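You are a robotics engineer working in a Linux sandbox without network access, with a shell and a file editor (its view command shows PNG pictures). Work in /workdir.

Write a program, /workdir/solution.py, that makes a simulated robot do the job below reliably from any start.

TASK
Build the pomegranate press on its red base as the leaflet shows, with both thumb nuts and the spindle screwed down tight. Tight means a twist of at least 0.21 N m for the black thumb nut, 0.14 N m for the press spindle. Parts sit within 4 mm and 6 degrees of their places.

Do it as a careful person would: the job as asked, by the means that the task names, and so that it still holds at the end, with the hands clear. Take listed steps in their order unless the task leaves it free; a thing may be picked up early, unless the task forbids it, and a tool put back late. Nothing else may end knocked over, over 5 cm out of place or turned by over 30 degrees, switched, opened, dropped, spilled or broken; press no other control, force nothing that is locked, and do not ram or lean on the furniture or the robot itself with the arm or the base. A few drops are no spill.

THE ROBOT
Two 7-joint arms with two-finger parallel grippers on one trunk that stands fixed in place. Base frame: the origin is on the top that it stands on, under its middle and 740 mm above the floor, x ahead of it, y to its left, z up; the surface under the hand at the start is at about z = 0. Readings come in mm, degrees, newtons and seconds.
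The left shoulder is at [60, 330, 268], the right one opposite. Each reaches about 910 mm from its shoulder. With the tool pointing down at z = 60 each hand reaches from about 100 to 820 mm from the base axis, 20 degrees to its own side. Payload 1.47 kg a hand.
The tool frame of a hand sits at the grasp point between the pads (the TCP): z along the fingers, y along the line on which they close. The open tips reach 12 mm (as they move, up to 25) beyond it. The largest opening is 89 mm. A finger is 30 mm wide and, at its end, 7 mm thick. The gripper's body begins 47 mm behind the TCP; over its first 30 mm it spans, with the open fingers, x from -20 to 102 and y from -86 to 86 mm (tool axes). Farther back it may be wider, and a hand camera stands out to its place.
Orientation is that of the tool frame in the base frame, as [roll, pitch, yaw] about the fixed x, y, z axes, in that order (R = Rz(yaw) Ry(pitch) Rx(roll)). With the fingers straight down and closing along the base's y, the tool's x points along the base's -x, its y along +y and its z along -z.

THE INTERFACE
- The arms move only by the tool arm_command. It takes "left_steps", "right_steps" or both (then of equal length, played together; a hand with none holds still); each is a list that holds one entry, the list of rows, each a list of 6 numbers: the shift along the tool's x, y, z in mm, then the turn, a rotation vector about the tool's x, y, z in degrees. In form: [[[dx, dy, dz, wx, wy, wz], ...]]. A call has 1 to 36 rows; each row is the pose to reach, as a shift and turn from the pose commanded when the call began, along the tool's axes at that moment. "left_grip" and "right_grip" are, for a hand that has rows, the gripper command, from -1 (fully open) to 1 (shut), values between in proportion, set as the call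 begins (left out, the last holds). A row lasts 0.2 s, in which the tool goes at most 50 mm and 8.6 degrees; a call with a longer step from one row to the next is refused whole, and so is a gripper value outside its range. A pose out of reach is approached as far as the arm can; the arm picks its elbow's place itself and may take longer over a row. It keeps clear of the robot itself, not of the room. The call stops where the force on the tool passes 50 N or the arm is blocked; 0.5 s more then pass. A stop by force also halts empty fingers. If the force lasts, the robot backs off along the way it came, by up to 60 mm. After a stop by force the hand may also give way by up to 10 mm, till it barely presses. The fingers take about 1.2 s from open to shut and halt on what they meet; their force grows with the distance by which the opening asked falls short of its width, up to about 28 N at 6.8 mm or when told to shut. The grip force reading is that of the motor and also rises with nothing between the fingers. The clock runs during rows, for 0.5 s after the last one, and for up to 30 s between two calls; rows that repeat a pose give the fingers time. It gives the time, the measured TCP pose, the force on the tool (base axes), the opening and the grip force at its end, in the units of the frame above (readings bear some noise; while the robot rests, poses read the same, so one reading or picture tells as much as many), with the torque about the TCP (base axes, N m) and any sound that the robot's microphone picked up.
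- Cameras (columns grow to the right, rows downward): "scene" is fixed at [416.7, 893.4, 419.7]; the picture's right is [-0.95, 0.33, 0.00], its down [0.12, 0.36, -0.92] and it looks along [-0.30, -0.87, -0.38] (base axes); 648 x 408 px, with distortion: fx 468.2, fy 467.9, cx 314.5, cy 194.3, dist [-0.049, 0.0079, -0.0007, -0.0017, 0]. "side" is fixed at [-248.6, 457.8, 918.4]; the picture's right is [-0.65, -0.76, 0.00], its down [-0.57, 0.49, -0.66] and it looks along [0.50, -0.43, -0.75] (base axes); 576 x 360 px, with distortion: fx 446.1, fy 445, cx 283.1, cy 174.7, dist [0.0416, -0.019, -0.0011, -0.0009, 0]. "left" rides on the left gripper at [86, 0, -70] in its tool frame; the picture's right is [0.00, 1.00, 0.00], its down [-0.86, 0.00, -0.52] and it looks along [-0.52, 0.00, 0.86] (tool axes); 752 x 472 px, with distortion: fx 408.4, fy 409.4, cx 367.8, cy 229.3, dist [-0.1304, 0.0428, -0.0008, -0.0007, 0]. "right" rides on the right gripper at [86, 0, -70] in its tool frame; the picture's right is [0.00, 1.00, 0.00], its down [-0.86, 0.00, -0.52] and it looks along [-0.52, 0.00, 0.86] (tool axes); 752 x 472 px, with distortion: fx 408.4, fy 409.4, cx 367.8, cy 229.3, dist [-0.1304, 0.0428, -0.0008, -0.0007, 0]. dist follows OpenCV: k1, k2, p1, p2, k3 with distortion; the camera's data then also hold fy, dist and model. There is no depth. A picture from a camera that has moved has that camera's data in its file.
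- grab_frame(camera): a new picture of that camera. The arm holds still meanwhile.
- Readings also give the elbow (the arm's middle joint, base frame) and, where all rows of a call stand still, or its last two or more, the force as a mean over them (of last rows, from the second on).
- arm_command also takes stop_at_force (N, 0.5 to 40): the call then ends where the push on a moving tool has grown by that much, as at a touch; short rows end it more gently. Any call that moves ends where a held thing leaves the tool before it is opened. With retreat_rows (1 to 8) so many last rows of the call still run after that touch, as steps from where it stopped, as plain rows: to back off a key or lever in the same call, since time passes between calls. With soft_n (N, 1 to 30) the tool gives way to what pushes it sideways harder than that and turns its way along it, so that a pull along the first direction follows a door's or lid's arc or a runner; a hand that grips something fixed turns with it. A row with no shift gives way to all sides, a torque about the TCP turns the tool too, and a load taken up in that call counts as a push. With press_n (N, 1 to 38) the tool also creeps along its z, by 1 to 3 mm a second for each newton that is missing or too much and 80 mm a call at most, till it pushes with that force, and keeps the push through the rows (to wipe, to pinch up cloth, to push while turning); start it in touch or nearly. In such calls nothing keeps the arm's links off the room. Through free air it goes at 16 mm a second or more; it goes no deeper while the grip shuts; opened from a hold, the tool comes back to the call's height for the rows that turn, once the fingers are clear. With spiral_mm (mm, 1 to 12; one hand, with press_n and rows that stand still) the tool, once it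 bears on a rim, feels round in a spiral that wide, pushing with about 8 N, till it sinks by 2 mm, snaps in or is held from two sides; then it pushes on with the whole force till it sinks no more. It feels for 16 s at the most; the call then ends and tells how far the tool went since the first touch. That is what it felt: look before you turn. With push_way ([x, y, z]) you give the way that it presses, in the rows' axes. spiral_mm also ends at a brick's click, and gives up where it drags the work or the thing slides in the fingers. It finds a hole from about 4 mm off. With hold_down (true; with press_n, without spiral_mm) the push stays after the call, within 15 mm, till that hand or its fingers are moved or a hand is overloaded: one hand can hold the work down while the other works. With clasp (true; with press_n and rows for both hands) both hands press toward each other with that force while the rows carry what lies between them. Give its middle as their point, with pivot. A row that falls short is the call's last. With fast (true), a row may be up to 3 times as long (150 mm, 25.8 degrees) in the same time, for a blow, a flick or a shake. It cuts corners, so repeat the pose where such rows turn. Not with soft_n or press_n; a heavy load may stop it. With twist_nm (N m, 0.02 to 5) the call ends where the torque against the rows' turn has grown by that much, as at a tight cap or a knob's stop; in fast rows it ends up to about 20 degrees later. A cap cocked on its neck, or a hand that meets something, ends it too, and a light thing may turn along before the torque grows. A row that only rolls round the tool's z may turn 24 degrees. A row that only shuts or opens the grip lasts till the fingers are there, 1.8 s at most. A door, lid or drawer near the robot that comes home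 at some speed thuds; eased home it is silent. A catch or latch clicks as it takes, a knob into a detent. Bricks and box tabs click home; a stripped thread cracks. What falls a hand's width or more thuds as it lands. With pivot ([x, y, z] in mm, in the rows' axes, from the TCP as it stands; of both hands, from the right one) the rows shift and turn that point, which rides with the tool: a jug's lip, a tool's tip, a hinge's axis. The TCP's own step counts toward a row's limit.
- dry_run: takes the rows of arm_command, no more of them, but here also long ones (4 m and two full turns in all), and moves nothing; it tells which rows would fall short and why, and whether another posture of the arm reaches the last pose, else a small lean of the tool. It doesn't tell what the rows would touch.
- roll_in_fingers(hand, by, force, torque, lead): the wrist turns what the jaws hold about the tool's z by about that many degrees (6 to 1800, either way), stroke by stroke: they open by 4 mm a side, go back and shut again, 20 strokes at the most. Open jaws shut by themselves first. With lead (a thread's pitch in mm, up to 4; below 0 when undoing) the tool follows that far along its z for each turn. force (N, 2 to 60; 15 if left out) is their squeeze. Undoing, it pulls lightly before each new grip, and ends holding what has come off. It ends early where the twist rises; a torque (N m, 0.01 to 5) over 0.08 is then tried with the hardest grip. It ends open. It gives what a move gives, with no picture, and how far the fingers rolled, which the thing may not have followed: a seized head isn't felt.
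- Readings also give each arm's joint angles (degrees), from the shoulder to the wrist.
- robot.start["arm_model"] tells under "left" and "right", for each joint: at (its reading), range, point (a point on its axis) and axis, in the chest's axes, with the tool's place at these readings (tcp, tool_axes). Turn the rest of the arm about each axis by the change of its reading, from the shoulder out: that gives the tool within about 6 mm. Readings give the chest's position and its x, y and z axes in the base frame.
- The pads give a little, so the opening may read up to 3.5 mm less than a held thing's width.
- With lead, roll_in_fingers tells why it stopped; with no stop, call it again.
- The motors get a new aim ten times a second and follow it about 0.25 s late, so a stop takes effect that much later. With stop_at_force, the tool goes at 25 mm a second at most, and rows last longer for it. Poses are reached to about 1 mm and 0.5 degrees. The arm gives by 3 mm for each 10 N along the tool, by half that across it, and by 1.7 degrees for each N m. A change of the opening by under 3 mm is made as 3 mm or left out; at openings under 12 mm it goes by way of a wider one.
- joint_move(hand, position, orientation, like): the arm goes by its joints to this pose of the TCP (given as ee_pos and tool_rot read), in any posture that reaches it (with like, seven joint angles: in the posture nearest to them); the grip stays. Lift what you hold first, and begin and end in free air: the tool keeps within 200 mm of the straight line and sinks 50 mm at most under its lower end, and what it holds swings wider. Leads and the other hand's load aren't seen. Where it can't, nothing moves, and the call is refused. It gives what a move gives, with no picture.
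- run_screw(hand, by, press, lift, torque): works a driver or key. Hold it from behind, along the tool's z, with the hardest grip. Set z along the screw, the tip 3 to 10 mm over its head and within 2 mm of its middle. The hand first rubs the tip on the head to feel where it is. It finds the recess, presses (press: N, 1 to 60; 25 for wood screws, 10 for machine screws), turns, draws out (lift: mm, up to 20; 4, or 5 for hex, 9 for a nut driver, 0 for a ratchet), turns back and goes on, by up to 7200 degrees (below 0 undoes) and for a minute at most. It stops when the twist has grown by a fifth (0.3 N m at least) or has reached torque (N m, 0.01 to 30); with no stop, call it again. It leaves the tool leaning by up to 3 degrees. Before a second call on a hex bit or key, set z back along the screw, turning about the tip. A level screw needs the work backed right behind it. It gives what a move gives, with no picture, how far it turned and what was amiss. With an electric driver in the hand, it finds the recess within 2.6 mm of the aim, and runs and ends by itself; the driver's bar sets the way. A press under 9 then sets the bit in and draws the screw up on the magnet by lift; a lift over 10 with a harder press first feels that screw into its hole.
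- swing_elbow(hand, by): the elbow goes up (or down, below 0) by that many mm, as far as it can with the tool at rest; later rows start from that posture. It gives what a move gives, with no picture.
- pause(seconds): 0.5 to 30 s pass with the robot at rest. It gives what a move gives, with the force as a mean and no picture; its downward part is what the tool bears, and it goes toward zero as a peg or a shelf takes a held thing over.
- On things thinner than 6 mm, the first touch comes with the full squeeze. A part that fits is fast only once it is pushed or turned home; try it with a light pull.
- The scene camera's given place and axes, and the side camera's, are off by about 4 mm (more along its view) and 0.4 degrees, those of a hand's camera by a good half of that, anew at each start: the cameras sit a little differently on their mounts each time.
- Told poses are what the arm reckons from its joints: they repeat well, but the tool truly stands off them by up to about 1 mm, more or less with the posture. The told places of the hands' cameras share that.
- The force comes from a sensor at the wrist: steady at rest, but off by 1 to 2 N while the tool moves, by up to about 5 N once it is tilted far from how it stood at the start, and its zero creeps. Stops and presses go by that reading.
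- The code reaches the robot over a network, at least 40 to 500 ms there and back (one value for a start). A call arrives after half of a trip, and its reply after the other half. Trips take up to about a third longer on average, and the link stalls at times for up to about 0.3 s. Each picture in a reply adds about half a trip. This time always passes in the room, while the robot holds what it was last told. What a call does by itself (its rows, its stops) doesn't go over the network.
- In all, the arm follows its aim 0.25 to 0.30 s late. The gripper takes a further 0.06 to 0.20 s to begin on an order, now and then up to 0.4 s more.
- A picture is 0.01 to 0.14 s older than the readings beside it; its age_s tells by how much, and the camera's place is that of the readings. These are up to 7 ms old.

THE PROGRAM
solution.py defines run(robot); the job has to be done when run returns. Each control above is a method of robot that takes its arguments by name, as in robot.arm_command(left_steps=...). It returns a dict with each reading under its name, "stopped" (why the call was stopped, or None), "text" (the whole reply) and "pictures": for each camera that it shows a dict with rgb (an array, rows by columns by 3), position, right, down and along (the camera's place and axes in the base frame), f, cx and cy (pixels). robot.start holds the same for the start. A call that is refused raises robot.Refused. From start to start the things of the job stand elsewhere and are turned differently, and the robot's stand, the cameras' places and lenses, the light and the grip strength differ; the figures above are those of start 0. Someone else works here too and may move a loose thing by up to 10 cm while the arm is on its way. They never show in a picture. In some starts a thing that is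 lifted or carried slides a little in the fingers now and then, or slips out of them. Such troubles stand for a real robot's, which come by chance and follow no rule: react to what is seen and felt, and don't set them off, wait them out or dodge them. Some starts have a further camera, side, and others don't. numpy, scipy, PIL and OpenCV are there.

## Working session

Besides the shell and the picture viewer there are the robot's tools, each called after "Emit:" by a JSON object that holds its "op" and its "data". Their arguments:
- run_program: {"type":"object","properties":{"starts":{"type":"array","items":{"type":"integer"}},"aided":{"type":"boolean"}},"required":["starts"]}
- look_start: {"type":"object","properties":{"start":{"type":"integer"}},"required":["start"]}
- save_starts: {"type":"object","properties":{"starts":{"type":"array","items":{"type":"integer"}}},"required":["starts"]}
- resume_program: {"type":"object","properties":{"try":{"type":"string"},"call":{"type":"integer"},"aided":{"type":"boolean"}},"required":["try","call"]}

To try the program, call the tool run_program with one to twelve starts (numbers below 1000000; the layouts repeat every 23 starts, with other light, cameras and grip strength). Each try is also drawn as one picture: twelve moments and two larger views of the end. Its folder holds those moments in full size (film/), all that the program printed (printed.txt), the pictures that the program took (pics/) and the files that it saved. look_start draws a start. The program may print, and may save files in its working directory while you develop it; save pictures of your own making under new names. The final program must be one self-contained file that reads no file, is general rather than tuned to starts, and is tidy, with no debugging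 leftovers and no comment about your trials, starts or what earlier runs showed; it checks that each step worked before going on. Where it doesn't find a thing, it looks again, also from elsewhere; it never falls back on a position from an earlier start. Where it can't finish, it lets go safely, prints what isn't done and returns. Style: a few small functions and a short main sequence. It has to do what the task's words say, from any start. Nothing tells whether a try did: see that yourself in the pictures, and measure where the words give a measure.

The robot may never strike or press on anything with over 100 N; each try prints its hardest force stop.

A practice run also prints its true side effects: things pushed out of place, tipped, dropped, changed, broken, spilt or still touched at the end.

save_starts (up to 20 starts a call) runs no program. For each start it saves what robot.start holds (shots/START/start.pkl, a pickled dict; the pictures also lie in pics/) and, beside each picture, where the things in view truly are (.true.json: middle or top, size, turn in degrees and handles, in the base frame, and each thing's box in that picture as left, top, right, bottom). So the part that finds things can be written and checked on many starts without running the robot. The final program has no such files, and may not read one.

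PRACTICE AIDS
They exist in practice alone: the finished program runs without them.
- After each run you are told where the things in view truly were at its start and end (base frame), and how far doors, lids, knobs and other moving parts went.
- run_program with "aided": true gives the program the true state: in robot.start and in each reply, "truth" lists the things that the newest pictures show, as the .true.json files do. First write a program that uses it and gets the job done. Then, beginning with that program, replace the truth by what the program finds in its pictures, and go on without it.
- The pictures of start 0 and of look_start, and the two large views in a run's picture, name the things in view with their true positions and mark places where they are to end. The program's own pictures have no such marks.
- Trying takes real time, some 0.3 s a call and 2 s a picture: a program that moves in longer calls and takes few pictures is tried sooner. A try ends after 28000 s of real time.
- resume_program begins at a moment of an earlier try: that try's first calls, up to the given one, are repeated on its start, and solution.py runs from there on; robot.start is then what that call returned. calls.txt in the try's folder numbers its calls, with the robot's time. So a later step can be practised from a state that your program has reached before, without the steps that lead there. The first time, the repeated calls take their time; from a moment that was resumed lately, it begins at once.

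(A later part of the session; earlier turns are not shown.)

Emit:
{"op": "run_program", "data": {"starts": [2,9,14,16], "aided": true}}

```text
start 2: the program ran to its end; ended at 895 s after 343 calls; force stops 0; side effects: none; picture: runs/028_start2/film.png
truly, at the start (base frame, mm): red press base middle [245.0, 104.0, 97.0], turned -84.0 degrees; steel juice beaker middle [64.0, -200.0, 26.0], turned -162.0 degrees; black spacer middle [365.0, -216.0, 42.0], turned 176.0 degrees; brass spacer middle [359.0, -322.0, 48.0], turned 176.0 degrees; black spacer middle [362.0, -269.0, 42.0], turned 176.0 degrees; brass spacer middle [355.0, -375.0, 48.0], turned 176.0 degrees; funnel bridge middle [258.0, 395.0, 18.0], turned 16.0 degrees; white drip spout middle [264.0, -230.0, 34.0], turned 176.0 degrees; seed basket middle [102.0, 57.0, 25.0], turned 177.0 degrees; wooden plunger middle [125.0, 138.0, 17.0], turned 152.0 degrees; red crossbar middle [281.0, 313.0, 21.0], turned 16.0 degrees; black thumb nut middle [355.0, 148.0, 9.0], turned 169.0 degrees; black thumb nut middle [359.0, 96.0, 9.0], turned -167.0 degrees; press spindle middle [257.0, -344.0, 46.0], turned -94.0 degrees; leaflet middle [512.0, 80.0, 133.0], turned -93.0 degrees; bar rest middle [269.0, 357.0, 7.0], turned 16.0 degrees
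truly, at the end (base frame, mm): red press base middle [245.0, 104.0, 97.0], turned -84.0 degrees; steel juice beaker middle [64.0, -200.0, 26.0], turned -162.0 degrees; black spacer middle [365.0, -216.0, 42.0], turned 176.0 degrees; brass spacer middle [359.0, -322.0, 48.0], turned 176.0 degrees; black spacer middle [362.0, -269.0, 42.0], turned 176.0 degrees; brass spacer middle [355.0, -375.0, 48.0], turned 176.0 degrees; funnel bridge middle [258.0, 395.0, 18.0], turned 16.0 degrees; white drip spout middle [264.0, -230.0, 34.0], turned 176.0 degrees; seed basket middle [102.0, 58.0, 25.0], turned 178.0 degrees; wooden plunger middle [125.0, 138.0, 17.0], turned 152.0 degrees; red crossbar middle [160.0, -79.0, 7.0], turned -20.0 degrees; black thumb nut middle [355.0, 148.0, 9.0], turned 169.0 degrees; black thumb nut middle [359.0, 96.0, 9.0], turned -167.0 degrees; press spindle middle [257.0, -344.0, 46.0], turned -94.0 degrees; rock salt jar middle [270.0, 595.0, 74.0], turned 180.0 degrees; peppercorn jar middle [365.0, 595.0, 74.0], turned 180.0 degrees
SETUP done crossbar
crossbar ready
SETUP something is in the way over the press
SETUP done seed basket
seed basket ready

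start 9: the program ran to its end; ended at 786 s after 355 calls; force stops 0; side effects: none; picture: runs/028_start9/film.png
truly, at the start (base frame, mm): red press base middle [241.0, 117.0, 97.0], turned -88.0 degrees; steel juice beaker middle [155.0, -258.0, 26.0], turned -165.0 degrees; black spacer middle [367.0, -192.0, 42.0], turned 180.0 degrees; brass spacer middle [366.0, -298.0, 48.0], turned 180.0 degrees; black spacer middle [367.0, -245.0, 42.0], turned 180.0 degrees; brass spacer middle [366.0, -351.0, 48.0], turned 180.0 degrees; funnel bridge middle [222.0, 404.0, 18.0], turned 11.0 degrees; white drip spout middle [267.0, -211.0, 34.0], turned 180.0 degrees; seed basket middle [85.0, 64.0, 25.0], turned 166.0 degrees; wooden plunger middle [126.0, 197.0, 17.0], turned -153.0 degrees; red crossbar middle [238.0, 320.0, 21.0], turned 11.0 degrees; black thumb nut middle [357.0, 225.0, 9.0], turned 171.0 degrees; black thumb nut middle [358.0, 172.0, 9.0], turned -179.0 degrees; press spindle middle [266.0, -326.0, 46.0], turned -90.0 degrees; leaflet middle [513.0, 95.0, 133.0], turned -90.0 degrees; bar rest middle [229.0, 365.0, 7.0], turned 11.0 degrees
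truly, at the end (base frame, mm): red press base middle [241.0, 117.0, 97.0], turned -88.0 degrees; steel juice beaker middle [155.0, -258.0, 26.0], turned -165.0 degrees; black spacer middle [367.0, -192.0, 42.0], turned 180.0 degrees; brass spacer middle [366.0, -298.0, 48.0], turned 180.0 degrees; black spacer middle [367.0, -245.0, 42.0], turned 180.0 degrees; brass spacer middle [366.0, -351.0, 48.0], turned 180.0 degrees; funnel bridge middle [222.0, 404.0, 18.0], turned 11.0 degrees; white drip spout middle [267.0, -211.0, 34.0], turned 180.0 degrees; seed basket middle [86.0, 65.0, 25.0], turned 166.0 degrees; wooden plunger middle [126.0, 197.0, 17.0], turned -153.0 degrees; red crossbar middle [200.0, -81.0, 7.0], turned -20.0 degrees; black thumb nut middle [357.0, 225.0, 9.0], turned 171.0 degrees; black thumb nut middle [358.0, 172.0, 9.0], turned -179.0 degrees; press spindle middle [266.0, -326.0, 46.0], turned -90.0 degrees; press parts board middle [307.0, -271.0, 20.0], turned -90.0 degrees; bar rest middle [229.0, 365.0, 7.0], turned 11.0 degrees
SETUP done crossbar
crossbar ready
SETUP something is in the way over the press
SETUP done seed basket
seed basket ready

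start 14: the program ran to its end; ended at 996 s after 433 calls; force stops 0; side effects: none; picture: runs/028_start14/film.png
truly, at the start (base frame, mm): red press base middle [243.0, 141.0, 97.0], turned -91.0 degrees; steel juice beaker middle [40.0, -142.0, 26.0], turned -175.0 degrees; black spacer middle [358.0, -176.0, 42.0], turned -180.0 degrees; brass spacer middle [359.0, -282.0, 48.0], turned -180.0 degrees; black spacer middle [358.0, -229.0, 42.0], turned -180.0 degrees; brass spacer middle [359.0, -335.0, 48.0], turned -180.0 degrees; funnel bridge middle [319.0, 403.0, 18.0], turned -10.0 degrees; white drip spout middle [258.0, -196.0, 34.0], turned -180.0 degrees; seed basket middle [96.0, 81.0, 25.0], turned -172.0 degrees; wooden plunger middle [115.0, 187.0, 17.0], turned 164.0 degrees; red crossbar middle [304.0, 320.0, 21.0], turned -10.0 degrees; black thumb nut middle [374.0, 163.0, 9.0], turned 179.0 degrees; black thumb nut middle [359.0, 106.0, 9.0], turned 160.0 degrees; press spindle middle [259.0, -311.0, 46.0], turned -90.0 degrees; leaflet middle [530.0, 28.0, 133.0], turned -89.0 degrees; steel mill crown middle [365.0, 500.0, 25.0], turned 180.0 degrees
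truly, at the end (base frame, mm): red press base middle [243.0, 141.0, 97.0], turned -91.0 degrees; steel juice beaker middle [40.0, -142.0, 26.0], turned -175.0 degrees; black spacer middle [358.0, -176.0, 42.0], turned -180.0 degrees; brass spacer middle [359.0, -282.0, 48.0], turned -180.0 degrees; black spacer middle [358.0, -229.0, 42.0], turned -180.0 degrees; brass spacer middle [359.0, -335.0, 48.0], turned -180.0 degrees; funnel bridge middle [319.0, 403.0, 18.0], turned -10.0 degrees; white drip spout middle [258.0, -196.0, 34.0], turned -180.0 degrees; seed basket middle [363.0, 214.0, 25.0], turned 64.0 degrees; wooden plunger middle [115.0, 187.0, 17.0], turned 164.0 degrees; red crossbar middle [294.0, -54.0, 7.0], turned -41.0 degrees; black thumb nut middle [374.0, 163.0, 9.0], turned 179.0 degrees; black thumb nut middle [359.0, 106.0, 9.0], turned 160.0 degrees; press spindle middle [259.0, -311.0, 46.0], turned -90.0 degrees; leaflet middle [530.0, 28.0, 133.0], turned -89.0 degrees; bar rest middle [312.0, 364.0, 7.0], turned -10.0 degrees
SETUP done crossbar
crossbar: it is not where it was
crossbar ready
SETUP it is not where it was
SETUP done seed basket
seed basket ready

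start 16: the program crashed; ended at 117 s after 47 calls; force stops 0; side effects: pp head is still touched; picture: runs/028_start16/film.png
truly, at the start (base frame, mm): red press base middle [251.0, 97.0, 97.0], turned -84.0 degrees; steel juice beaker middle [136.0, -158.0, 26.0], turned 146.0 degrees; black spacer middle [352.0, -190.0, 42.0], turned -178.0 degrees; brass spacer middle [357.0, -296.0, 48.0], turned -178.0 degrees; black spacer middle [355.0, -243.0, 42.0], turned -178.0 degrees; brass spacer middle [359.0, -349.0, 48.0], turned -178.0 degrees; funnel bridge middle [292.0, 385.0, 18.0], turned -1.0 degrees; white drip spout middle [253.0, -215.0, 34.0], turned -178.0 degrees; seed basket middle [122.0, 69.0, 25.0], turned 164.0 degrees; wooden plunger middle [127.0, 201.0, 17.0], turned 177.0 degrees; red crossbar middle [291.0, 300.0, 21.0], turned -1.0 degrees; black thumb nut middle [377.0, 159.0, 9.0], turned -179.0 degrees; black thumb nut middle [351.0, 68.0, 9.0], turned -171.0 degrees; press spindle middle [258.0, -329.0, 46.0], turned -88.0 degrees; steel mill crown middle [365.0, 500.0, 25.0], turned -180.0 degrees; leaflet middle [524.0, 13.0, 133.0], turned -88.0 degrees
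truly, at the end (base frame, mm): red press base middle [251.0, 97.0, 97.0], turned -84.0 degrees; steel juice beaker middle [136.0, -158.0, 26.0], turned 146.0 degrees; black spacer middle [352.0, -190.0, 42.0], turned -178.0 degrees; brass spacer middle [357.0, -296.0, 48.0], turned -178.0 degrees; black spacer middle [355.0, -243.0, 42.0], turned -178.0 degrees; brass spacer middle [359.0, -349.0, 48.0], turned -178.0 degrees; funnel bridge middle [292.0, 385.0, 18.0], turned -1.0 degrees; white drip spout middle [253.0, -215.0, 34.0], turned -178.0 degrees; seed basket middle [122.0, 69.0, 25.0], turned 164.0 degrees; wooden plunger middle [127.0, 201.0, 17.0], turned 177.0 degrees; red crossbar middle [291.0, 301.0, 275.0], turned -1.0 degrees; black thumb nut middle [377.0, 159.0, 9.0], turned -179.0 degrees; black thumb nut middle [351.0, 68.0, 9.0], turned -171.0 degrees; press spindle middle [258.0, -329.0, 46.0], turned -88.0 degrees; bar rest middle [291.0, 345.0, 7.0], turned -1.0 degrees; steel mill crown middle [270.0, 500.0, 25.0], turned -180.0 degrees
Traceback (most recent call last):
  File "solution.py", line 1564, in run
    try: _run(robot)
         ~~~~^^^^^^^
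  File "solution.py", line 1582, in _run
    job = Job(bench, step); job.run(); part = job.part; bench.loose.append(part)
                            ~~~~~~~^^
  File "solution.py", line 1440, in run
    self.lift()
    ~~~~~~~~~^^
  File "solution.py", line 1243, in lift
    self.measure()
    ~~~~~~~~~~~~^^
  File "solution.py", line 1197, in measure
    T, quality = fit_held(view, self.step.shape, view.hand @ self.held, view.hand @ pads(self.step.width))
                 ~~~~~~~~^^^^^^^^^^^^^^^^^^^^^^^^^^^^^^^^^^^^^^^^^^^^^^^^^^^^^^^^^^^^^^^^^^^^^^^^^^^^^^^^^
  File "solution.py", line 1531, in g
    w = _who(); r = f(*a, **k); after(w, r, *a, **k); return r
                    ~^^^^^^^^^
  File "solution.py", line 656, in fit_held
    other, its_quality = refine(start)
                         ~~~~~~^^^^^^^
  File "solution.py", line 646, in refine
    return fit([view], lambda _, T: carried(local, seen_edges(view, shape, T @ local)), start, spread,
  File "solution.py", line 448, in fit
    edges = edges_of(view, T)
  File "solution.py", line 646, in <lambda>
    return fit([view], lambda _, T: carried(local, seen_edges(view, shape, T @ local)), start, spread,
                                                   ~~~~~~~~~~^^^^^^^^^^^^^^^^^^^^^^^^
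  File "solution.py", line 431, in seen_edges
    seen = view.shows(points)
  File "solution.py", line 381, in shows
    return sample(self.free, self.pixels(points), cv2.INTER_NEAREST) > 0
           ~~~~~~^^^^^^^^^^^^^^^^^^^^^^^^^^^^^^^^^^^^^^^^^^^^^^^^^^^
  File "solution.py", line 417, in sample
    rows = at.astype(np.float32).reshape(len(at), -1, 2)
ValueError: cannot reshape array of size 0 into shape (0,newaxis,2)
```

```bash
cd /workdir; for s in 2 9 14 16; do echo "--- $s"; grep -E '#####|^==|stopped|fit examine|fit measure|fit take|OUT OF' runs/028_start$s/trace.txt | grep -v 'align.*q=0.[5-9]' | cut -c1-215 | sed 's/moved \[[^]]*\] \[[^]]*\]//' | head -60; done
```

```text
--- 2
==  crossbar left grasp yaw 0 lean 140 goal yaw -96 RIGHTING from [280.6 312.9  20.4] tilt 180 hand 40 -> [313.  -80.   96.9] tilt 90 hand 50 pad [-20.    0.    1.4]
    fit take<run crossbar q=0.88 [279.6 312.4  27.9] yaw -164.3 tilt 180.0  true-> [1.4 0.6 0.1] tilt 0 yaw 16.0
    fit take<run crossbar q=0.85 [279.3 312.1  28.2] yaw -164.3 tilt 180.0  true-> [ 1.7  0.9 -0.2] tilt 0 yaw 16.0
    fit take<run crossbar q=0.76 [279.3 312.3  28.2] yaw -164.3 tilt 180.0  true-> [ 1.7  0.7 -0.2] tilt 0 yaw 16.0
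    fit measure<lift crossbar q=0.65 [279.8 311.5 279.8] yaw -164.3 tilt 179.5  true-> [1.2 1.5 0.2] tilt 0 yaw 16.0
    fit measure<carry crossbar q=0.71 [313.2 -79.7 300.6] yaw -179.8 tilt 89.9  true-> [-0.2 -0.4  1.4] tilt 90 yaw 118.0
  run<_run t=146.7 l [302.8 -80.6  79.1] 179.8 w 28.1 F [-0.6, 0.4, -0.2] M [-0.03, -0.06, -0.03] [-36, -42, 109, 139, -33, 19, 112] stopped in row 1 (left hand): the force on the tool changed by as much as was aske
==  crossbar right grasp yaw 0 lean 50 goal yaw 64 RIGHTING from [319.8 -80.6  91.9] tilt 90 hand 40 -> [160. -80.   5.] tilt 0 hand 50 pad [40.   0.  16.3]
    fit take<run crossbar q=0.92 [311.2 -81.8  91.6] yaw 179.8 tilt 89.8  true-> [ 0.8 -0.2  0.4] tilt 90 yaw 180.0
    fit take<run crossbar q=0.74 [310.6 -82.2  91.6] yaw 180.0 tilt 89.8  true-> [1.4 0.2 0.4] tilt 90 yaw 180.0
    fit take<run crossbar q=0.72 [310.8 -81.9  91.9] yaw -179.8 tilt 89.8  true-> [ 1.2 -0.1  0.1] tilt 90 yaw 180.0
    fit measure<lift crossbar q=0.69 [311.  -81.9 238.2] yaw -180.0 tilt 89.5  true-> [ 1.  -0.1  0.8] tilt 90 yaw 131.0
    fit measure<carry crossbar q=0.77 [161.3 -81.1 264.4] yaw -19.9 tilt 0.1  true-> [0.7 0.1 0.6] tilt 180 yaw -20.0
  run<_run t=238.5 r [209.5 -98.5  27.6] -19.7 w 28.1 F [0.8, 0.0, 0.8] M [-0.09, -0.11, 0.02] [79, 24, -48, 142, 53, 77, -173] stopped in row 1 (right hand): the force on the tool changed by as much as was asked; t
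##### SETUP done crossbar 341
    fit examine<seek crossbar q=0.83 [161.5 -81.4  14.1] yaw 159.9 tilt 179.5  true-> [ 0.5  0.4 -0.1] tilt 180 yaw -20.0
==  crossbar right grasp yaw 180 lean 130 goal yaw 64 RIGHTING from [161.5 -81.4   7.1] tilt 180 hand 50 -> [286.6 -82.4  96.9] tilt 90 hand 40 pad [ 0. -0. -6.]
    fit take<run crossbar q=0.89 [161.7 -81.7  13.9] yaw 160.2 tilt 179.5  true-> [0.3 0.6 0.1] tilt 180 yaw -20.0
    fit take<run crossbar q=0.82 [161.4 -81.3  13.5] yaw 160.1 tilt 179.5  true-> [0.6 0.3 0.5] tilt 180 yaw -20.0
    fit take<run crossbar q=0.93 [160.5 -81.   12. ] yaw 160.0 tilt 179.5  true-> [ 1.5 -0.   2. ] tilt 180 yaw -20.0
    fit measure<lift crossbar q=0.95 [161.7 -82.  275.4] yaw 160.1 tilt 179.3  true-> [ 0.3 -0.   0.6] tilt 180 yaw -20.0
    fit measure<carry crossbar q=0.84 [288.5 -83.4 279.9] yaw -19.9 tilt 89.4  true-> [ 1.1 -0.  -0. ] tilt 89 yaw -40.0
  run<fit_part t=432.9 r [300.2 -88.3 102.2] 160.3 w 28.1 F [0.0, 0.1, -1.6] M [-0.04, -0.05, 0.02] [-36, 17, 65, 134, 15, 65, 42] stopped in row 1 (right hand): the force on the tool changed by as much as was asked
    fit examine<fit_part crossbar q=0.82 [288.2 -84.2  91.6] yaw -18.9 tilt 90.0  true-> [0.4 1.  0.4] tilt 90 yaw -20.0
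==  crossbar right grasp yaw 0 lean 50 goal yaw 64 RIGHTING from [281.6 -82.   91.6] tilt 90 hand 40 -> [160. -80.   5.] tilt 0 hand 50 pad [ 0.   0.  16.3]
    fit take<run crossbar q=0.87 [289.4 -84.8  91.5] yaw -20.3 tilt 90.0  true-> [-0.9  1.4  0.5] tilt 90 yaw -20.0
    fit take<run crossbar q=0.93 [289.3 -84.5  91.9] yaw -20.1 tilt 90.0  true-> [-0.8  1.1  0.1] tilt 90 yaw -20.0
    fit take<run crossbar q=0.92 [289.2 -84.4  91.8] yaw -20.2 tilt 90.0  true-> [-0.6  1.   0.2] tilt 90 yaw -20.0
    fit measure<lift crossbar q=0.94 [290.5 -84.1 278.9] yaw -20.1 tilt 90.0  true-> [-1.   0.7  0.1] tilt 90 yaw -22.0
    fit measure<carry crossbar q=0.95 [160.9 -79.6 264.6] yaw -20.1 tilt 0.5  true-> [0.2 0.5 0.4] tilt 0 yaw -20.0
  run<fit_part t=545.1 r [171.3 -83.9  27.4] -19.9 w 28.1 F [1.1, 0.2, 0.2] M [-0.01, 0.0, 0.01] [150, -27, -118, 152, 22, 48, -143] stopped in row 1 (right hand): the force on the tool changed by as much as was ask
    fit examine<fit_part crossbar q=0.85 [159.7 -80.2  -0.5] yaw -20.1 tilt 0.0  true-> [0.3 0.2 0.5] tilt 0 yaw -20.0
==  crossbar right grasp yaw 180 lean 0 goal yaw 180 STRAY from [159.7 -80.2   6.5] tilt 0 hand 0 -> [245.5 103.3 172. ] tilt 0 hand 0 pad [ 0.   0.  12.5]
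    fit take<run crossbar q=0.95 [158.9 -80.   -1.2] yaw -20.1 tilt 0.0  true-> [ 1.1 -0.   1.2] tilt 0 yaw -20.0
    fit take<run crossbar q=0.88 [159.1 -80.2  -1. ] yaw -20.2 tilt 0.0  true-> [0.9 0.2 1. ] tilt 0 yaw -20.0
    fit take<run crossbar q=0.91 [159.1 -80.1  -1. ] yaw -20.2 tilt 0.0  true-> [0.9 0.1 1. ] tilt 0 yaw -20.0
    fit measure<lift crossbar q=0.90 [159.  -79.1 229.7] yaw -20.1 tilt 0.2  true-> [1.  0.1 1.3] tilt 0 yaw -20.0
##### crossbar ready 1080
  put_back<_run t=650.3 r [159.5 -79.7  26.6] 159.8 w 28.1 F [-0.3, 0.2, -2.0] M [-0.03, -0.04, 0.01] [62, -10, 7, 169, 3, 21, 87] stopped in row 2 (right hand): the force on the tool changed by as much as was asked
==  seed basket right grasp yaw -15 lean 140 goal yaw -96 RIGHTING from [102.2  57.3  24.3] tilt 180 hand 40 -> [215.  120.   30.8] tilt 90 hand 50 pad [ 0.   0.  21.9]
    fit take<run seed basket q=0.62 [100.6  56.8  50.6] yaw -180.0 tilt 180.0  true-> [ 1.4  0.2 -0.6] tilt 0 yaw 177.0
    fit take<run seed basket q=0.72 [101.6  56.8  51.7] yaw 180.0 tilt 180.0  true-> [ 0.4  0.2 -1.7] tilt 0 yaw 177.0
    fit take<run seed basket q=0.81 [101.6  56.8  51.6] yaw 180.0 tilt 180.0  true-> [ 0.4  0.2 -1.6] tilt 0 yaw 177.0
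    fit measure<lift seed basket q=0.80 [102.4  56.6 301.7] yaw 179.9 tilt 179.8  true-> [-0.3  0.5 -0.7] tilt 0 yaw 177.0
    fit measure<carry seed basket q=0.84 [215.6 120.1 281.8] yaw 179.6 tilt 90.0  true-> [1.4 0.1 0.2] tilt 90 yaw 89.0
  align<run t=719.9 r [228.  120.3  59.5] -179.7 w 51.8 F [-0.6, 0.0, -0.7] M [-0.02, -0.05, 0.0] [70, 24, 19, 126, -74, 61, 144] stopped in row 7 (right hand): the force on the tool changed by as much as was asked;
##### SETUP something is in the way over the press 1163
  put_back<_run t=749.1 r [109.   58.9  39.3] -164.9 w 51.8 F [-0.3, -0.3, 0.2] M [-0.02, -0.02, 0.0] [64, 23, 3, 124, 33, 64, 29] stopped in row 2 (right hand): the force on the tool changed by as much as was asked
##### SETUP done seed basket 1191
==  seed basket right grasp yaw 50 lean 15 goal yaw -70
    fit take<run seed basket q=0.81 [101.5  56.9   0.1] yaw 180.0 tilt 0.0  true-> [ 0.5  0.1 -0.1] tilt 0 yaw 178.0
    fit take<run seed basket q=0.80 [101.8  56.8  -0.1] yaw 180.0 tilt 0.0  true-> [0.2 0.2 0.1] tilt 0 yaw 178.0
    fit take<run seed basket q=0.83 [101.9  56.8  -0.2] yaw -180.0 tilt 0.0  true-> [0.1 0.2 0.2] tilt 0 yaw 178.0
    fit measure<lift seed basket q=0.94 [101.6  57.  229.6] yaw 179.7 tilt 0.1  true-> [0.3 0.1 0.4] tilt 0 yaw 178.0
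##### seed basket ready 1333
  put_back<_run t=888.6 r [104.3  59.6  47.7] -130.3 w 51.8 F [0.0, -0.1, 0.3] M [-0.03, 0.0, 0.0] [77, 13, 4, 133, 9, 48, 24] stopped in row 2 (right hand): the force on the tool changed by as much as was asked; th
--- 9
==  crossbar left grasp yaw 0 lean 140 goal yaw 88 RIGHTING from [237.9 319.7  19.8] tilt 180 hand 40 -> [287.  -80.   96.9] tilt 90 hand 50 pad [0.  0.  5.1]
    fit take<run crossbar q=0.87 [236.9 320.2  27.7] yaw -168.8 tilt 180.0  true-> [ 1.1 -0.2  0.3] tilt 0 yaw 11.0
    fit take<run crossbar q=0.84 [237.4 320.2  27.4] yaw -168.8 tilt 180.0  true-> [ 0.6 -0.2  0.6] tilt 0 yaw 11.0
    fit take<run crossbar q=0.78 [237.5 320.1  27.9] yaw -168.7 tilt 180.0  true-> [ 0.5 -0.1  0.1] tilt 0 yaw 11.0
    fit measure<lift crossbar q=0.83 [262.6 320.5 283.9] yaw -168.7 tilt 179.9  true-> [0.4 0.5 0.1] tilt 0 yaw 11.0
    fit measure<carry crossbar q=0.79 [288.2 -78.8 281.8] yaw 0.0 tilt 89.7  true-> [ 0.8 -0.2  1.1] tilt 90 yaw 10.0
  run<_run t=126.5 l [293.1 -79.7 100.5] -0.7 w 28.1 F [-0.1, 0.4, -0.6] M [0.09, 0.11, -0.02] [38, 37, 7, 93, 28, 88, -146] stopped in row 1 (left hand): the force on the tool changed by as much as was asked; the c
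==  crossbar right grasp yaw 0 lean 50 goal yaw 68 RIGHTING from [280.2 -79.6  92. ] tilt 90 hand 40 -> [200. -80.   5.] tilt 0 hand 50 pad [ 0.   0.  16.3]
    fit take<run crossbar q=0.87 [288.6 -80.3  91.9] yaw -0.6 tilt 90.3  true-> [-0.6  0.2  0.1] tilt 90 yaw 0.0
    fit take<run crossbar q=0.71 [288.2 -80.   92.3] yaw -0.0 tilt 90.3  true-> [-0.2 -0.  -0.3] tilt 90 yaw 0.0
    fit take<run crossbar q=0.72 [288.1 -80.1  92.1] yaw -0.6 tilt 90.3  true-> [-0.1  0.1 -0.1] tilt 90 yaw 0.0
    fit measure<lift crossbar q=0.73 [288.6 -79.9 278.5] yaw -0.5 tilt 90.2  true-> [-0.6 -0.2  0.5] tilt 90 yaw -156.0
    fit measure<carry crossbar q=0.73 [199.6 -80.7 263.8] yaw -19.8 tilt 0.6  true-> [ 0.4 -0.3  0.2] tilt 180 yaw -20.0
  run<_run t=201.0 r [210.5 -84.6  27.5] -19.8 w 28.1 F [-0.4, -0.8, 0.9] M [-0.02, -0.09, -0.05] [86, 29, -54, 140, 58, 82, -174] stopped in row 1 (right hand): the force on the tool changed by as much as was asked
##### SETUP done crossbar 334
    fit examine<seek crossbar q=0.77 [199.2 -80.6  13.7] yaw 160.2 tilt 179.5  true-> [-0.1 -0.3  0.3] tilt 180 yaw -20.0
==  crossbar right grasp yaw 180 lean 130 goal yaw 88 RIGHTING from [199.1 -80.7   6.7] tilt 180 hand 50 -> [ 167.  -120.    96.9] tilt 90 hand 40 pad [ 0. -0. -6.]
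    fit take<run crossbar q=0.84 [199.3 -80.7  13.7] yaw 160.5 tilt 179.5  true-> [-0.3 -0.3  0.3] tilt 180 yaw -20.0
    fit take<run crossbar q=0.83 [199.1 -80.4  13.7] yaw 160.4 tilt 179.5  true-> [-0.1 -0.5  0.3] tilt 180 yaw -20.0
    fit take<run crossbar q=0.85 [198.7 -80.7  12.8] yaw 160.2 tilt 179.5  true-> [ 0.3 -0.2  1.2] tilt 180 yaw -20.0
    fit measure<lift crossbar q=0.90 [198.7 -55.9 274.9] yaw 160.1 tilt 179.3  true-> [0.2 0.  0.1] tilt 180 yaw -20.0
    fit measure<carry crossbar q=0.88 [ 167.5 -120.   279.1] yaw 0.1 tilt 90.2  true-> [ 0.5  0.  -0.1] tilt 90 yaw 119.0
  run<fit_part t=372.7 r [ 182.2 -119.6  103. ] -180.0 w 28.1 F [-0.2, -0.5, 0.7] M [0.01, -0.03, 0.01] [-25, -12, 63, 148, 33, 77, 15] stopped in row 1 (right hand): the force on the tool changed by as much as was 
    fit examine<fit_part crossbar q=0.90 [ 167.4 -119.9   91.9] yaw 0.7 tilt 89.9  true-> [ 0.6 -0.   0.1] tilt 90 yaw -180.0
==  crossbar right grasp yaw 0 lean 50 goal yaw 68 RIGHTING from [ 160.4 -120.    91.9] tilt 90 hand 40 -> [200. -80.   5.] tilt 0 hand 50 pad [ 0.   0.  16.3]
    fit take<run crossbar q=0.90 [ 168.  -120.    91.8] yaw 0.6 tilt 89.9  true-> [0.  0.  0.2] tilt 90 yaw -180.0
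    fit take<run crossbar q=0.93 [ 168.1 -120.    91.8] yaw 0.4 tilt 89.9  true-> [-0.1  0.   0.2] tilt 90 yaw -180.0
    fit take<run crossbar q=0.93 [ 168.  -119.8   91.9] yaw 0.4 tilt 89.9  true-> [ 0.  -0.2  0.1] tilt 90 yaw -180.0
    fit measure<lift crossbar q=0.91 [ 167.8 -119.8  278.1] yaw 0.3 tilt 89.6  true-> [-0.8 -0.1 -0.2] tilt 90 yaw 15.0
    fit measure<carry crossbar q=0.92 [199.8 -79.1 264.9] yaw -19.9 tilt 0.1  true-> [0.2 0.2 0.1] tilt 0 yaw -20.0
  run<fit_part t=468.9 r [210.6 -83.9  27.6] -20.5 w 28.1 F [-0.3, -1.3, 0.8] M [-0.02, -0.14, -0.08] [132, -58, -110, 145, -22, 53, -110] stopped in row 1 (right hand): the force on the tool changed by as much as w
    fit examine<fit_part crossbar q=0.77 [199.4 -79.8   0.2] yaw 159.5 tilt 0.4  true-> [ 0.6 -0.2 -0.2] tilt 0 yaw -20.0
==  crossbar left grasp yaw 0 lean 0 goal yaw 180 STRAY from [199.4 -79.8   7.2] tilt 0 hand 0 -> [241.1 116.1 172. ] tilt 0 hand 0 pad [ 0.   0.  12.5]
    fit take<run crossbar q=0.92 [198.6 -79.5  -1.2] yaw 159.6 tilt 0.4  true-> [ 1.4 -0.5  1.2] tilt 0 yaw -20.0
    fit take<run crossbar q=0.85 [198.6 -79.6  -1.3] yaw 159.6 tilt 0.4  true-> [ 1.3 -0.4  1.3] tilt 0 yaw -20.0
    fit take<run crossbar q=0.84 [198.5 -79.7  -1. ] yaw 159.6 tilt 0.4  true-> [ 1.4 -0.3  1. ] tilt 0 yaw -20.0
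    fit measure<lift crossbar q=0.90 [198.6 -79.4 230.1] yaw 159.6 tilt 0.5  true-> [1.4 0.4 0.9] tilt 0 yaw -20.0
##### crossbar ready 1059
  put_back<_run t=569.4 l [199.  -80.   26.5] 159.5 w 28.1 F [-0.2, 0.0, -2.3] M [0.01, -0.02, 0.01] [69, 15, 2, 137, 0, 28, 50] stopped in row 2 (left hand): the force on the tool changed by as much as was asked; t
==  seed basket left grasp yaw 165 lean 130 goal yaw 88 RIGHTING from [85.1 63.9 25.5] tilt 180 hand 50 -> [265.  120.   30.8] tilt 90 hand 40 pad [ 3.9 -1.  21.9]
    fit take<run seed basket q=0.55 [85.8 64.3 50. ] yaw 180.0 tilt 180.0  true-> [-0.8 -0.3 -0. ] tilt 0 yaw 166.0
    fit take<run seed basket q=0.54 [85.3 64.1 48.8] yaw 180.0 tilt 180.0  true-> [-0.3 -0.1  1.2] tilt 0 yaw 166.0
    fit take<run seed basket q=0.62 [85.  64.  48.2] yaw 180.0 tilt 180.0  true-> [-0.  -0.   1.8] tilt 0 yaw 166.0
    fit measure<lift seed basket q=0.95 [ 99.9  81.6 300.8] yaw -179.8 tilt 179.8  true-> [1.1 0.3 5.2] tilt 0 yaw 167.0
    fit measure<carry seed basket q=0.95 [262.  120.3 274.8] yaw 0.3 tilt 90.3  true-> [ 5.  -0.1  1.4] tilt 90 yaw -89.0
  align<run t=631.6 l [253.1 120.   66. ] -179.9 w 52.0 F [0.1, -0.1, -1.2] M [0.01, 0.11, 0.0] [-25, 17, 57, 139, 8, 66, 30] stopped in row 7 (left hand): the force on the tool changed by as much as was asked; the 
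##### SETUP something is in the way over the press 1137
##### SETUP done seed basket 1169
==  seed basket left grasp yaw 30 lean 15 goal yaw 130
    fit take<run seed basket q=0.86 [86.2 64.5  0.4] yaw 180.0 tilt 0.0  true-> [-0.2  0.5 -0.4] tilt 0 yaw 166.0
    fit take<run seed basket q=0.86 [85.9 64.6 -0. ] yaw 180.0 tilt 0.0  true-> [0.1 0.4 0. ] tilt 0 yaw 166.0
    fit take<run seed basket q=0.85 [86.1 64.7  0.1] yaw 180.0 tilt 0.0  true-> [-0.1  0.3 -0.1] tilt 0 yaw 166.0
    fit measure<lift seed basket q=0.86 [111.4  63.4 229.7] yaw -179.9 tilt 0.2  true-> [0.5 0.5 0.3] tilt 0 yaw 166.0
##### seed basket ready 1299
  put_back<_run t=780.4 l [89.5 66.7 48. ] -149.9 w 52.5 F [0.2, 0.3, -0.2] M [-0.03, 0.08, 0.01] [76, -19, 3, 172, 37, 26, 76] stopped in row 2 (left hand): the force on the tool changed by as much as was asked; th
--- 14
==  crossbar left grasp yaw 180 lean 150 goal yaw 111 RIGHTING from [305.3 319.3  19.5] tilt 180 hand 30 -> [233.4 -42.4  96.9] tilt 90 hand 60 pad [20.  -0.   5.1]
    fit take<run crossbar q=0.91 [305.1 319.6  27.8] yaw -10.0 tilt 180.0  true-> [-1.1  0.4  0.2] tilt 0 yaw -10.0
    fit take<run crossbar q=0.87 [305.4 319.6  27.8] yaw -10.0 tilt 180.0  true-> [-1.4  0.4  0.2] tilt 0 yaw -10.0
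    fit take<run crossbar q=0.68 [306.9 319.3  27.8] yaw -9.9 tilt 180.0  true-> [-2.9  0.7  0.2] tilt 0 yaw -10.0
    fit measure<lift crossbar q=0.69 [305.6 320.3 282. ] yaw -9.8 tilt 179.7  true-> [-2.7 -0.3 -0. ] tilt 0 yaw -10.0
    fit measure<carry crossbar q=0.75 [233.1 -42.  300.4] yaw 20.4 tilt 90.0  true-> [-0.7  0.6 -0.4] tilt 90 yaw -11.0
  run<_run t=125.5 l [225.6 -44.4  81.8] -159.7 w 28.1 F [-1.0, 0.0, 0.6] M [0.02, -0.04, 0.02] [77, 24, 16, 126, -60, 80, 154] stopped in row 1 (left hand): the force on the tool changed by as much as was asked; th
==  crossbar right grasp yaw 180 lean 50 goal yaw -129 RIGHTING from [239.5 -39.3  92. ] tilt 90 hand 40 -> [200. -40.   5.] tilt 0 hand 50 pad [ 0.   0.  16.3]
    fit take<run crossbar q=0.93 [232.1 -42.4  91.8] yaw 20.3 tilt 89.7  true-> [0.4 1.  0.2] tilt 90 yaw -160.0
    fit take<run crossbar q=0.71 [231.6 -42.4  92.1] yaw 20.4 tilt 89.7  true-> [ 0.9  1.  -0.2] tilt 90 yaw -160.0
    fit take<run crossbar q=0.68 [231.3 -42.3  92. ] yaw 20.7 tilt 89.7  true-> [ 1.2  0.8 -0. ] tilt 90 yaw -160.0
    fit measure<lift crossbar q=0.67 [233.3 -41.9 278.5] yaw 20.5 tilt 89.8  true-> [ 0.1  1.4 -0.5] tilt 90 yaw -165.0
    fit measure<carry crossbar q=0.66 [200.3 -41.1 266.3] yaw 139.6 tilt 0.5  true-> [-0.3  1.  -0.3] tilt 180 yaw -40.0
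  run<_run t=208.5 r [208.6 -47.1  27.9] -40.0 w 28.1 F [1.8, -1.1, 0.7] M [0.0, 0.08, 0.02] [75, 17, -40, 148, 69, 66, -163] stopped in row 1 (right hand): the force on the tool changed by as much as was asked; the
##### SETUP done crossbar 338
    fit examine<seek crossbar q=0.88 [200.3 -41.1  13.1] yaw -39.6 tilt 180.0  
==  crossbar right grasp yaw 0 lean 130 goal yaw -129 RIGHTING from [200.3 -41.1   6.1] tilt 180 hand 50 -> [205.4 -44.5  96.9] tilt 90 hand 40 pad [ 0.  0. -6.]
    fit take<run crossbar q=0.86 [199.2 -40.4  12.8] yaw -39.6 tilt 180.0  
    fit take<run crossbar q=0.91 [198.9 -40.2  12.1] yaw -39.6 tilt 180.0  
    fit take<run crossbar q=0.91 [198.6 -39.6  11.7] yaw -39.7 tilt 180.0  
    fit measure<lift crossbar q=0.87 [199.7 -39.4 276.5] yaw -39.7 tilt 179.8  true-> [-0.7  0.4  0.5] tilt 180 yaw -40.0
    fit measure<carry crossbar q=0.82 [206.1 -45.3 279.3] yaw 140.0 tilt 90.1  true-> [ 0.2 -0.2 -0.3] tilt 90 yaw -128.0
  run<fit_part t=382.0 r [216.8 -54.  102.1] 140.2 w 28.1 F [1.1, -1.3, 1.7] M [0.01, 0.15, 0.06] [-28, -18, 64, 152, 60, 69, 33] stopped in row 1 (right hand): the force on the tool changed by as much as was asked;
    fit examine<fit_part crossbar q=0.84 [206.8 -45.6  92.2] yaw 140.9 tilt 90.0  true-> [-0.4  0.2 -0.2] tilt 90 yaw 140.0
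==  crossbar right grasp yaw 180 lean 50 goal yaw -129 RIGHTING from [201.4 -41.2  92.2] tilt 90 hand 40 -> [200. -40.   5.] tilt 0 hand 50 pad [ 0.   0.  16.3]
    fit take<run crossbar q=0.87 [207.8 -46.   92.2] yaw 140.5 tilt 90.0  true-> [-1.4  0.5 -0.2] tilt 90 yaw 140.0
    fit take<run crossbar q=0.92 [207.6 -45.8  92.4] yaw 140.1 tilt 90.0  true-> [-1.2  0.3 -0.4] tilt 90 yaw 140.0
    fit take<run crossbar q=0.91 [207.5 -45.8  92.2] yaw 140.3 tilt 90.0  true-> [-1.1  0.4 -0.2] tilt 90 yaw 140.0
    fit measure<lift crossbar q=0.89 [207.4 -46.7 279.2] yaw 140.3 tilt 90.0  true-> [-1.   1.2 -0.2] tilt 90 yaw -38.0
    fit measure<carry crossbar q=0.91 [200.9 -40.6 264.4] yaw 139.8 tilt 0.8  true-> [0.1 0.6 0.6] tilt 0 yaw -40.0
  run<fit_part t=478.8 r [206.8 -46.6  27.6] -40.1 w 28.1 F [0.2, -0.1, 1.3] M [0.03, 0.07, -0.03] [139, -39, -111, 154, 20, 32, -130] stopped in row 1 (right hand): the force on the tool changed by as much as was a
    fit examine<fit_part crossbar q=0.85 [199.8 -39.7  -0.5] yaw 140.0 tilt 0.3  true-> [-0.8  0.7  0.5] tilt 0 yaw -40.0
==  crossbar left grasp yaw 0 lean 0 goal yaw 180 STRAY from [199.8 -39.7   6.5] tilt 0 hand 0 -> [244.3 140.7 172. ] tilt 0 hand 0 pad [ 0.   0.  12.5]
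    fit take<run crossbar q=0.89 [199.2 -39.   -1.5] yaw 140.1 tilt 0.3  true-> [-0.3  0.1  1.5] tilt 0 yaw -40.0
    fit take<run crossbar q=0.04 [199.  -39.4  -1.4] yaw 140.1 tilt 0.3  true-> [ 93.  -13.6   1.4] tilt 0 yaw -41.0
##### crossbar: it is not where it was 1070
    fit examine<seek crossbar q=0.86 [292.5 -53.8  -0.5] yaw 139.1 tilt 0.1  true-> [-0.5  0.8  0.5] tilt 0 yaw -41.0
==  crossbar left grasp yaw 0 lean 0 goal yaw 180 STRAY from [292.5 -53.8   6.5] tilt 0 hand 0 -> [244.6 140.7 172. ] tilt 0 hand 0 pad [ 0.   0.  12.5]
    fit take<run crossbar q=0.87 [292.4 -52.7  -1. ] yaw 139.3 tilt 0.1  true-> [-0.4 -0.3  1. ] tilt 0 yaw -41.0
    fit take<run crossbar q=0.86 [292.6 -52.6  -0.8] yaw 139.3 tilt 0.1  true-> [-0.6 -0.4  0.8] tilt 0 yaw -41.0
    fit take<run crossbar q=0.84 [292.6 -52.9  -0.2] yaw 139.2 tilt 0.1  true-> [-0.6 -0.1  0.2] tilt 0 yaw -41.0
    fit measure<lift crossbar q=0.91 [291.8 -52.3 229.8] yaw 139.1 tilt 0.5  true-> [-0.7 -0.7  0.2] tilt 0 yaw -41.0
##### crossbar ready 1316
  put_back<_run t=711.5 l [293.8 -54.   26.8] 139.0 w 28.1 F [-0.3, -0.8, -2.1] M [0.12, -0.07, 0.01] [57, 17, 2, 133, -1, 30, 18] stopped in row 2 (left hand): the force on the tool changed by as much as was asked;
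==  seed basket left grasp yaw -30 lean 140 goal yaw -169 RIGHTING from [97.7 80.3 25.3] tilt 180 hand 40 -> [355.7 304.6  30.8] tilt 90 hand 50 pad [-3.5  2.  14.1]
    fit take<run seed basket q=0.47 [95.7 79.8 50.7] yaw -180.0 tilt 180.0  true-> [ 0.3  1.2 -0.7] tilt 0 yaw -172.0
    fit take<run seed basket q=0.56 [95.9 80.3 51.2] yaw -180.0 tilt 180.0  true-> [ 0.1  0.7 -1.2] tilt 0 yaw -172.0
    fit take<run seed basket q=0.68 [96.2 80.4 51.6] yaw 180.0 tilt 180.0  true-> [-0.2  0.6 -1.6] tilt 0 yaw -172.0
    fit measure<lift seed basket q=0.71 [ 96.6  81.2 294.7] yaw -180.0 tilt 179.9  true-> [-0.6 -0.1 -1.7] tilt 0 yaw -172.0
    fit measure<carry seed basket q=0.80 [356.7 303.6 285.8] yaw 99.8 tilt 90.0  true-> [ 0.  -1.9  0.2] tilt 90 yaw 10.0
  align<run t=775.9 l [356.2 299.5  43.4] 99.9 w 52.1 F [0.3, -0.7, 0.4] M [0.08, -0.03, 0.01] [61, -62, -108, 159, -32, 35, -90] stopped in row 1 (left hand): the force on the tool changed by as much as was asked; 
  run<_run t=776.9 l [356.3 299.6  43.3] 99.9 w 52.1 F [0.0, -0.1, 0.6] M [0.06, -0.06, 0.04] [61, -62, -108, 159, -32, 35, -90] stopped in row 1 (left hand): the force on the tool changed by as much as was asked; t
==  seed basket right grasp yaw -30 lean 50 goal yaw 81 RIGHTING from [359.9 279.4  25.8] tilt 90 hand 40 -> [160.  -40.    3.4] tilt 0 hand 50 pad [ 6.9 -4.  29.7]
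    fit take<run seed basket q=0.10 [355.9 302.9  25.8] yaw 100.5 tilt 90.0  true-> [  2.6 -65.3  -0.8] tilt 0 yaw 64.0
##### SETUP it is not where it was 1441
##### SETUP done seed basket 1443
    fit examine<seek seed basket q=0.75 [364.3 212.9  -2. ] yaw -180.0 tilt 0.5  true-> [-1.4  0.3  2. ] tilt 0 yaw 64.0
==  seed basket right grasp yaw -50 lean 0 goal yaw -90 STRAY from [364.4 212.7  23. ] tilt 0 hand 0 -> [244.5 140.5  99. ] tilt 0 hand 0 pad [ 0.  0. 36.]
    fit take<run seed basket q=0.85 [363.9 212.5  -0.2] yaw -180.0 tilt 0.5  true-> [-1.   0.7  0.2] tilt 0 yaw 64.0
    fit take<run seed basket q=0.82 [364.  212.6  -0.1] yaw -180.0 tilt 0.5  true-> [-1.1  0.6  0.1] tilt 0 yaw 64.0
--- 16
==  crossbar left grasp yaw 0 lean 140 goal yaw 84 RIGHTING from [291.3 298.9  19.2] tilt 180 hand 40 -> [287.  -80.   96.9] tilt 90 hand 50 pad [-20.    0.    5.1]
    fit take<run crossbar q=0.89 [290.6 300.4  28. ] yaw 179.3 tilt 180.0  true-> [ 0.4 -0.4  0. ] tilt 0 yaw -1.0
    fit take<run crossbar q=0.85 [291.9 300.4  28. ] yaw 179.3 tilt 180.0  true-> [-0.9 -0.4  0. ] tilt 0 yaw -1.0
    fit take<run crossbar q=0.40 [292.6 300.9  28.4] yaw 178.8 tilt 180.0  true-> [-1.6 -0.9 -0.4] tilt 0 yaw -1.0
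```

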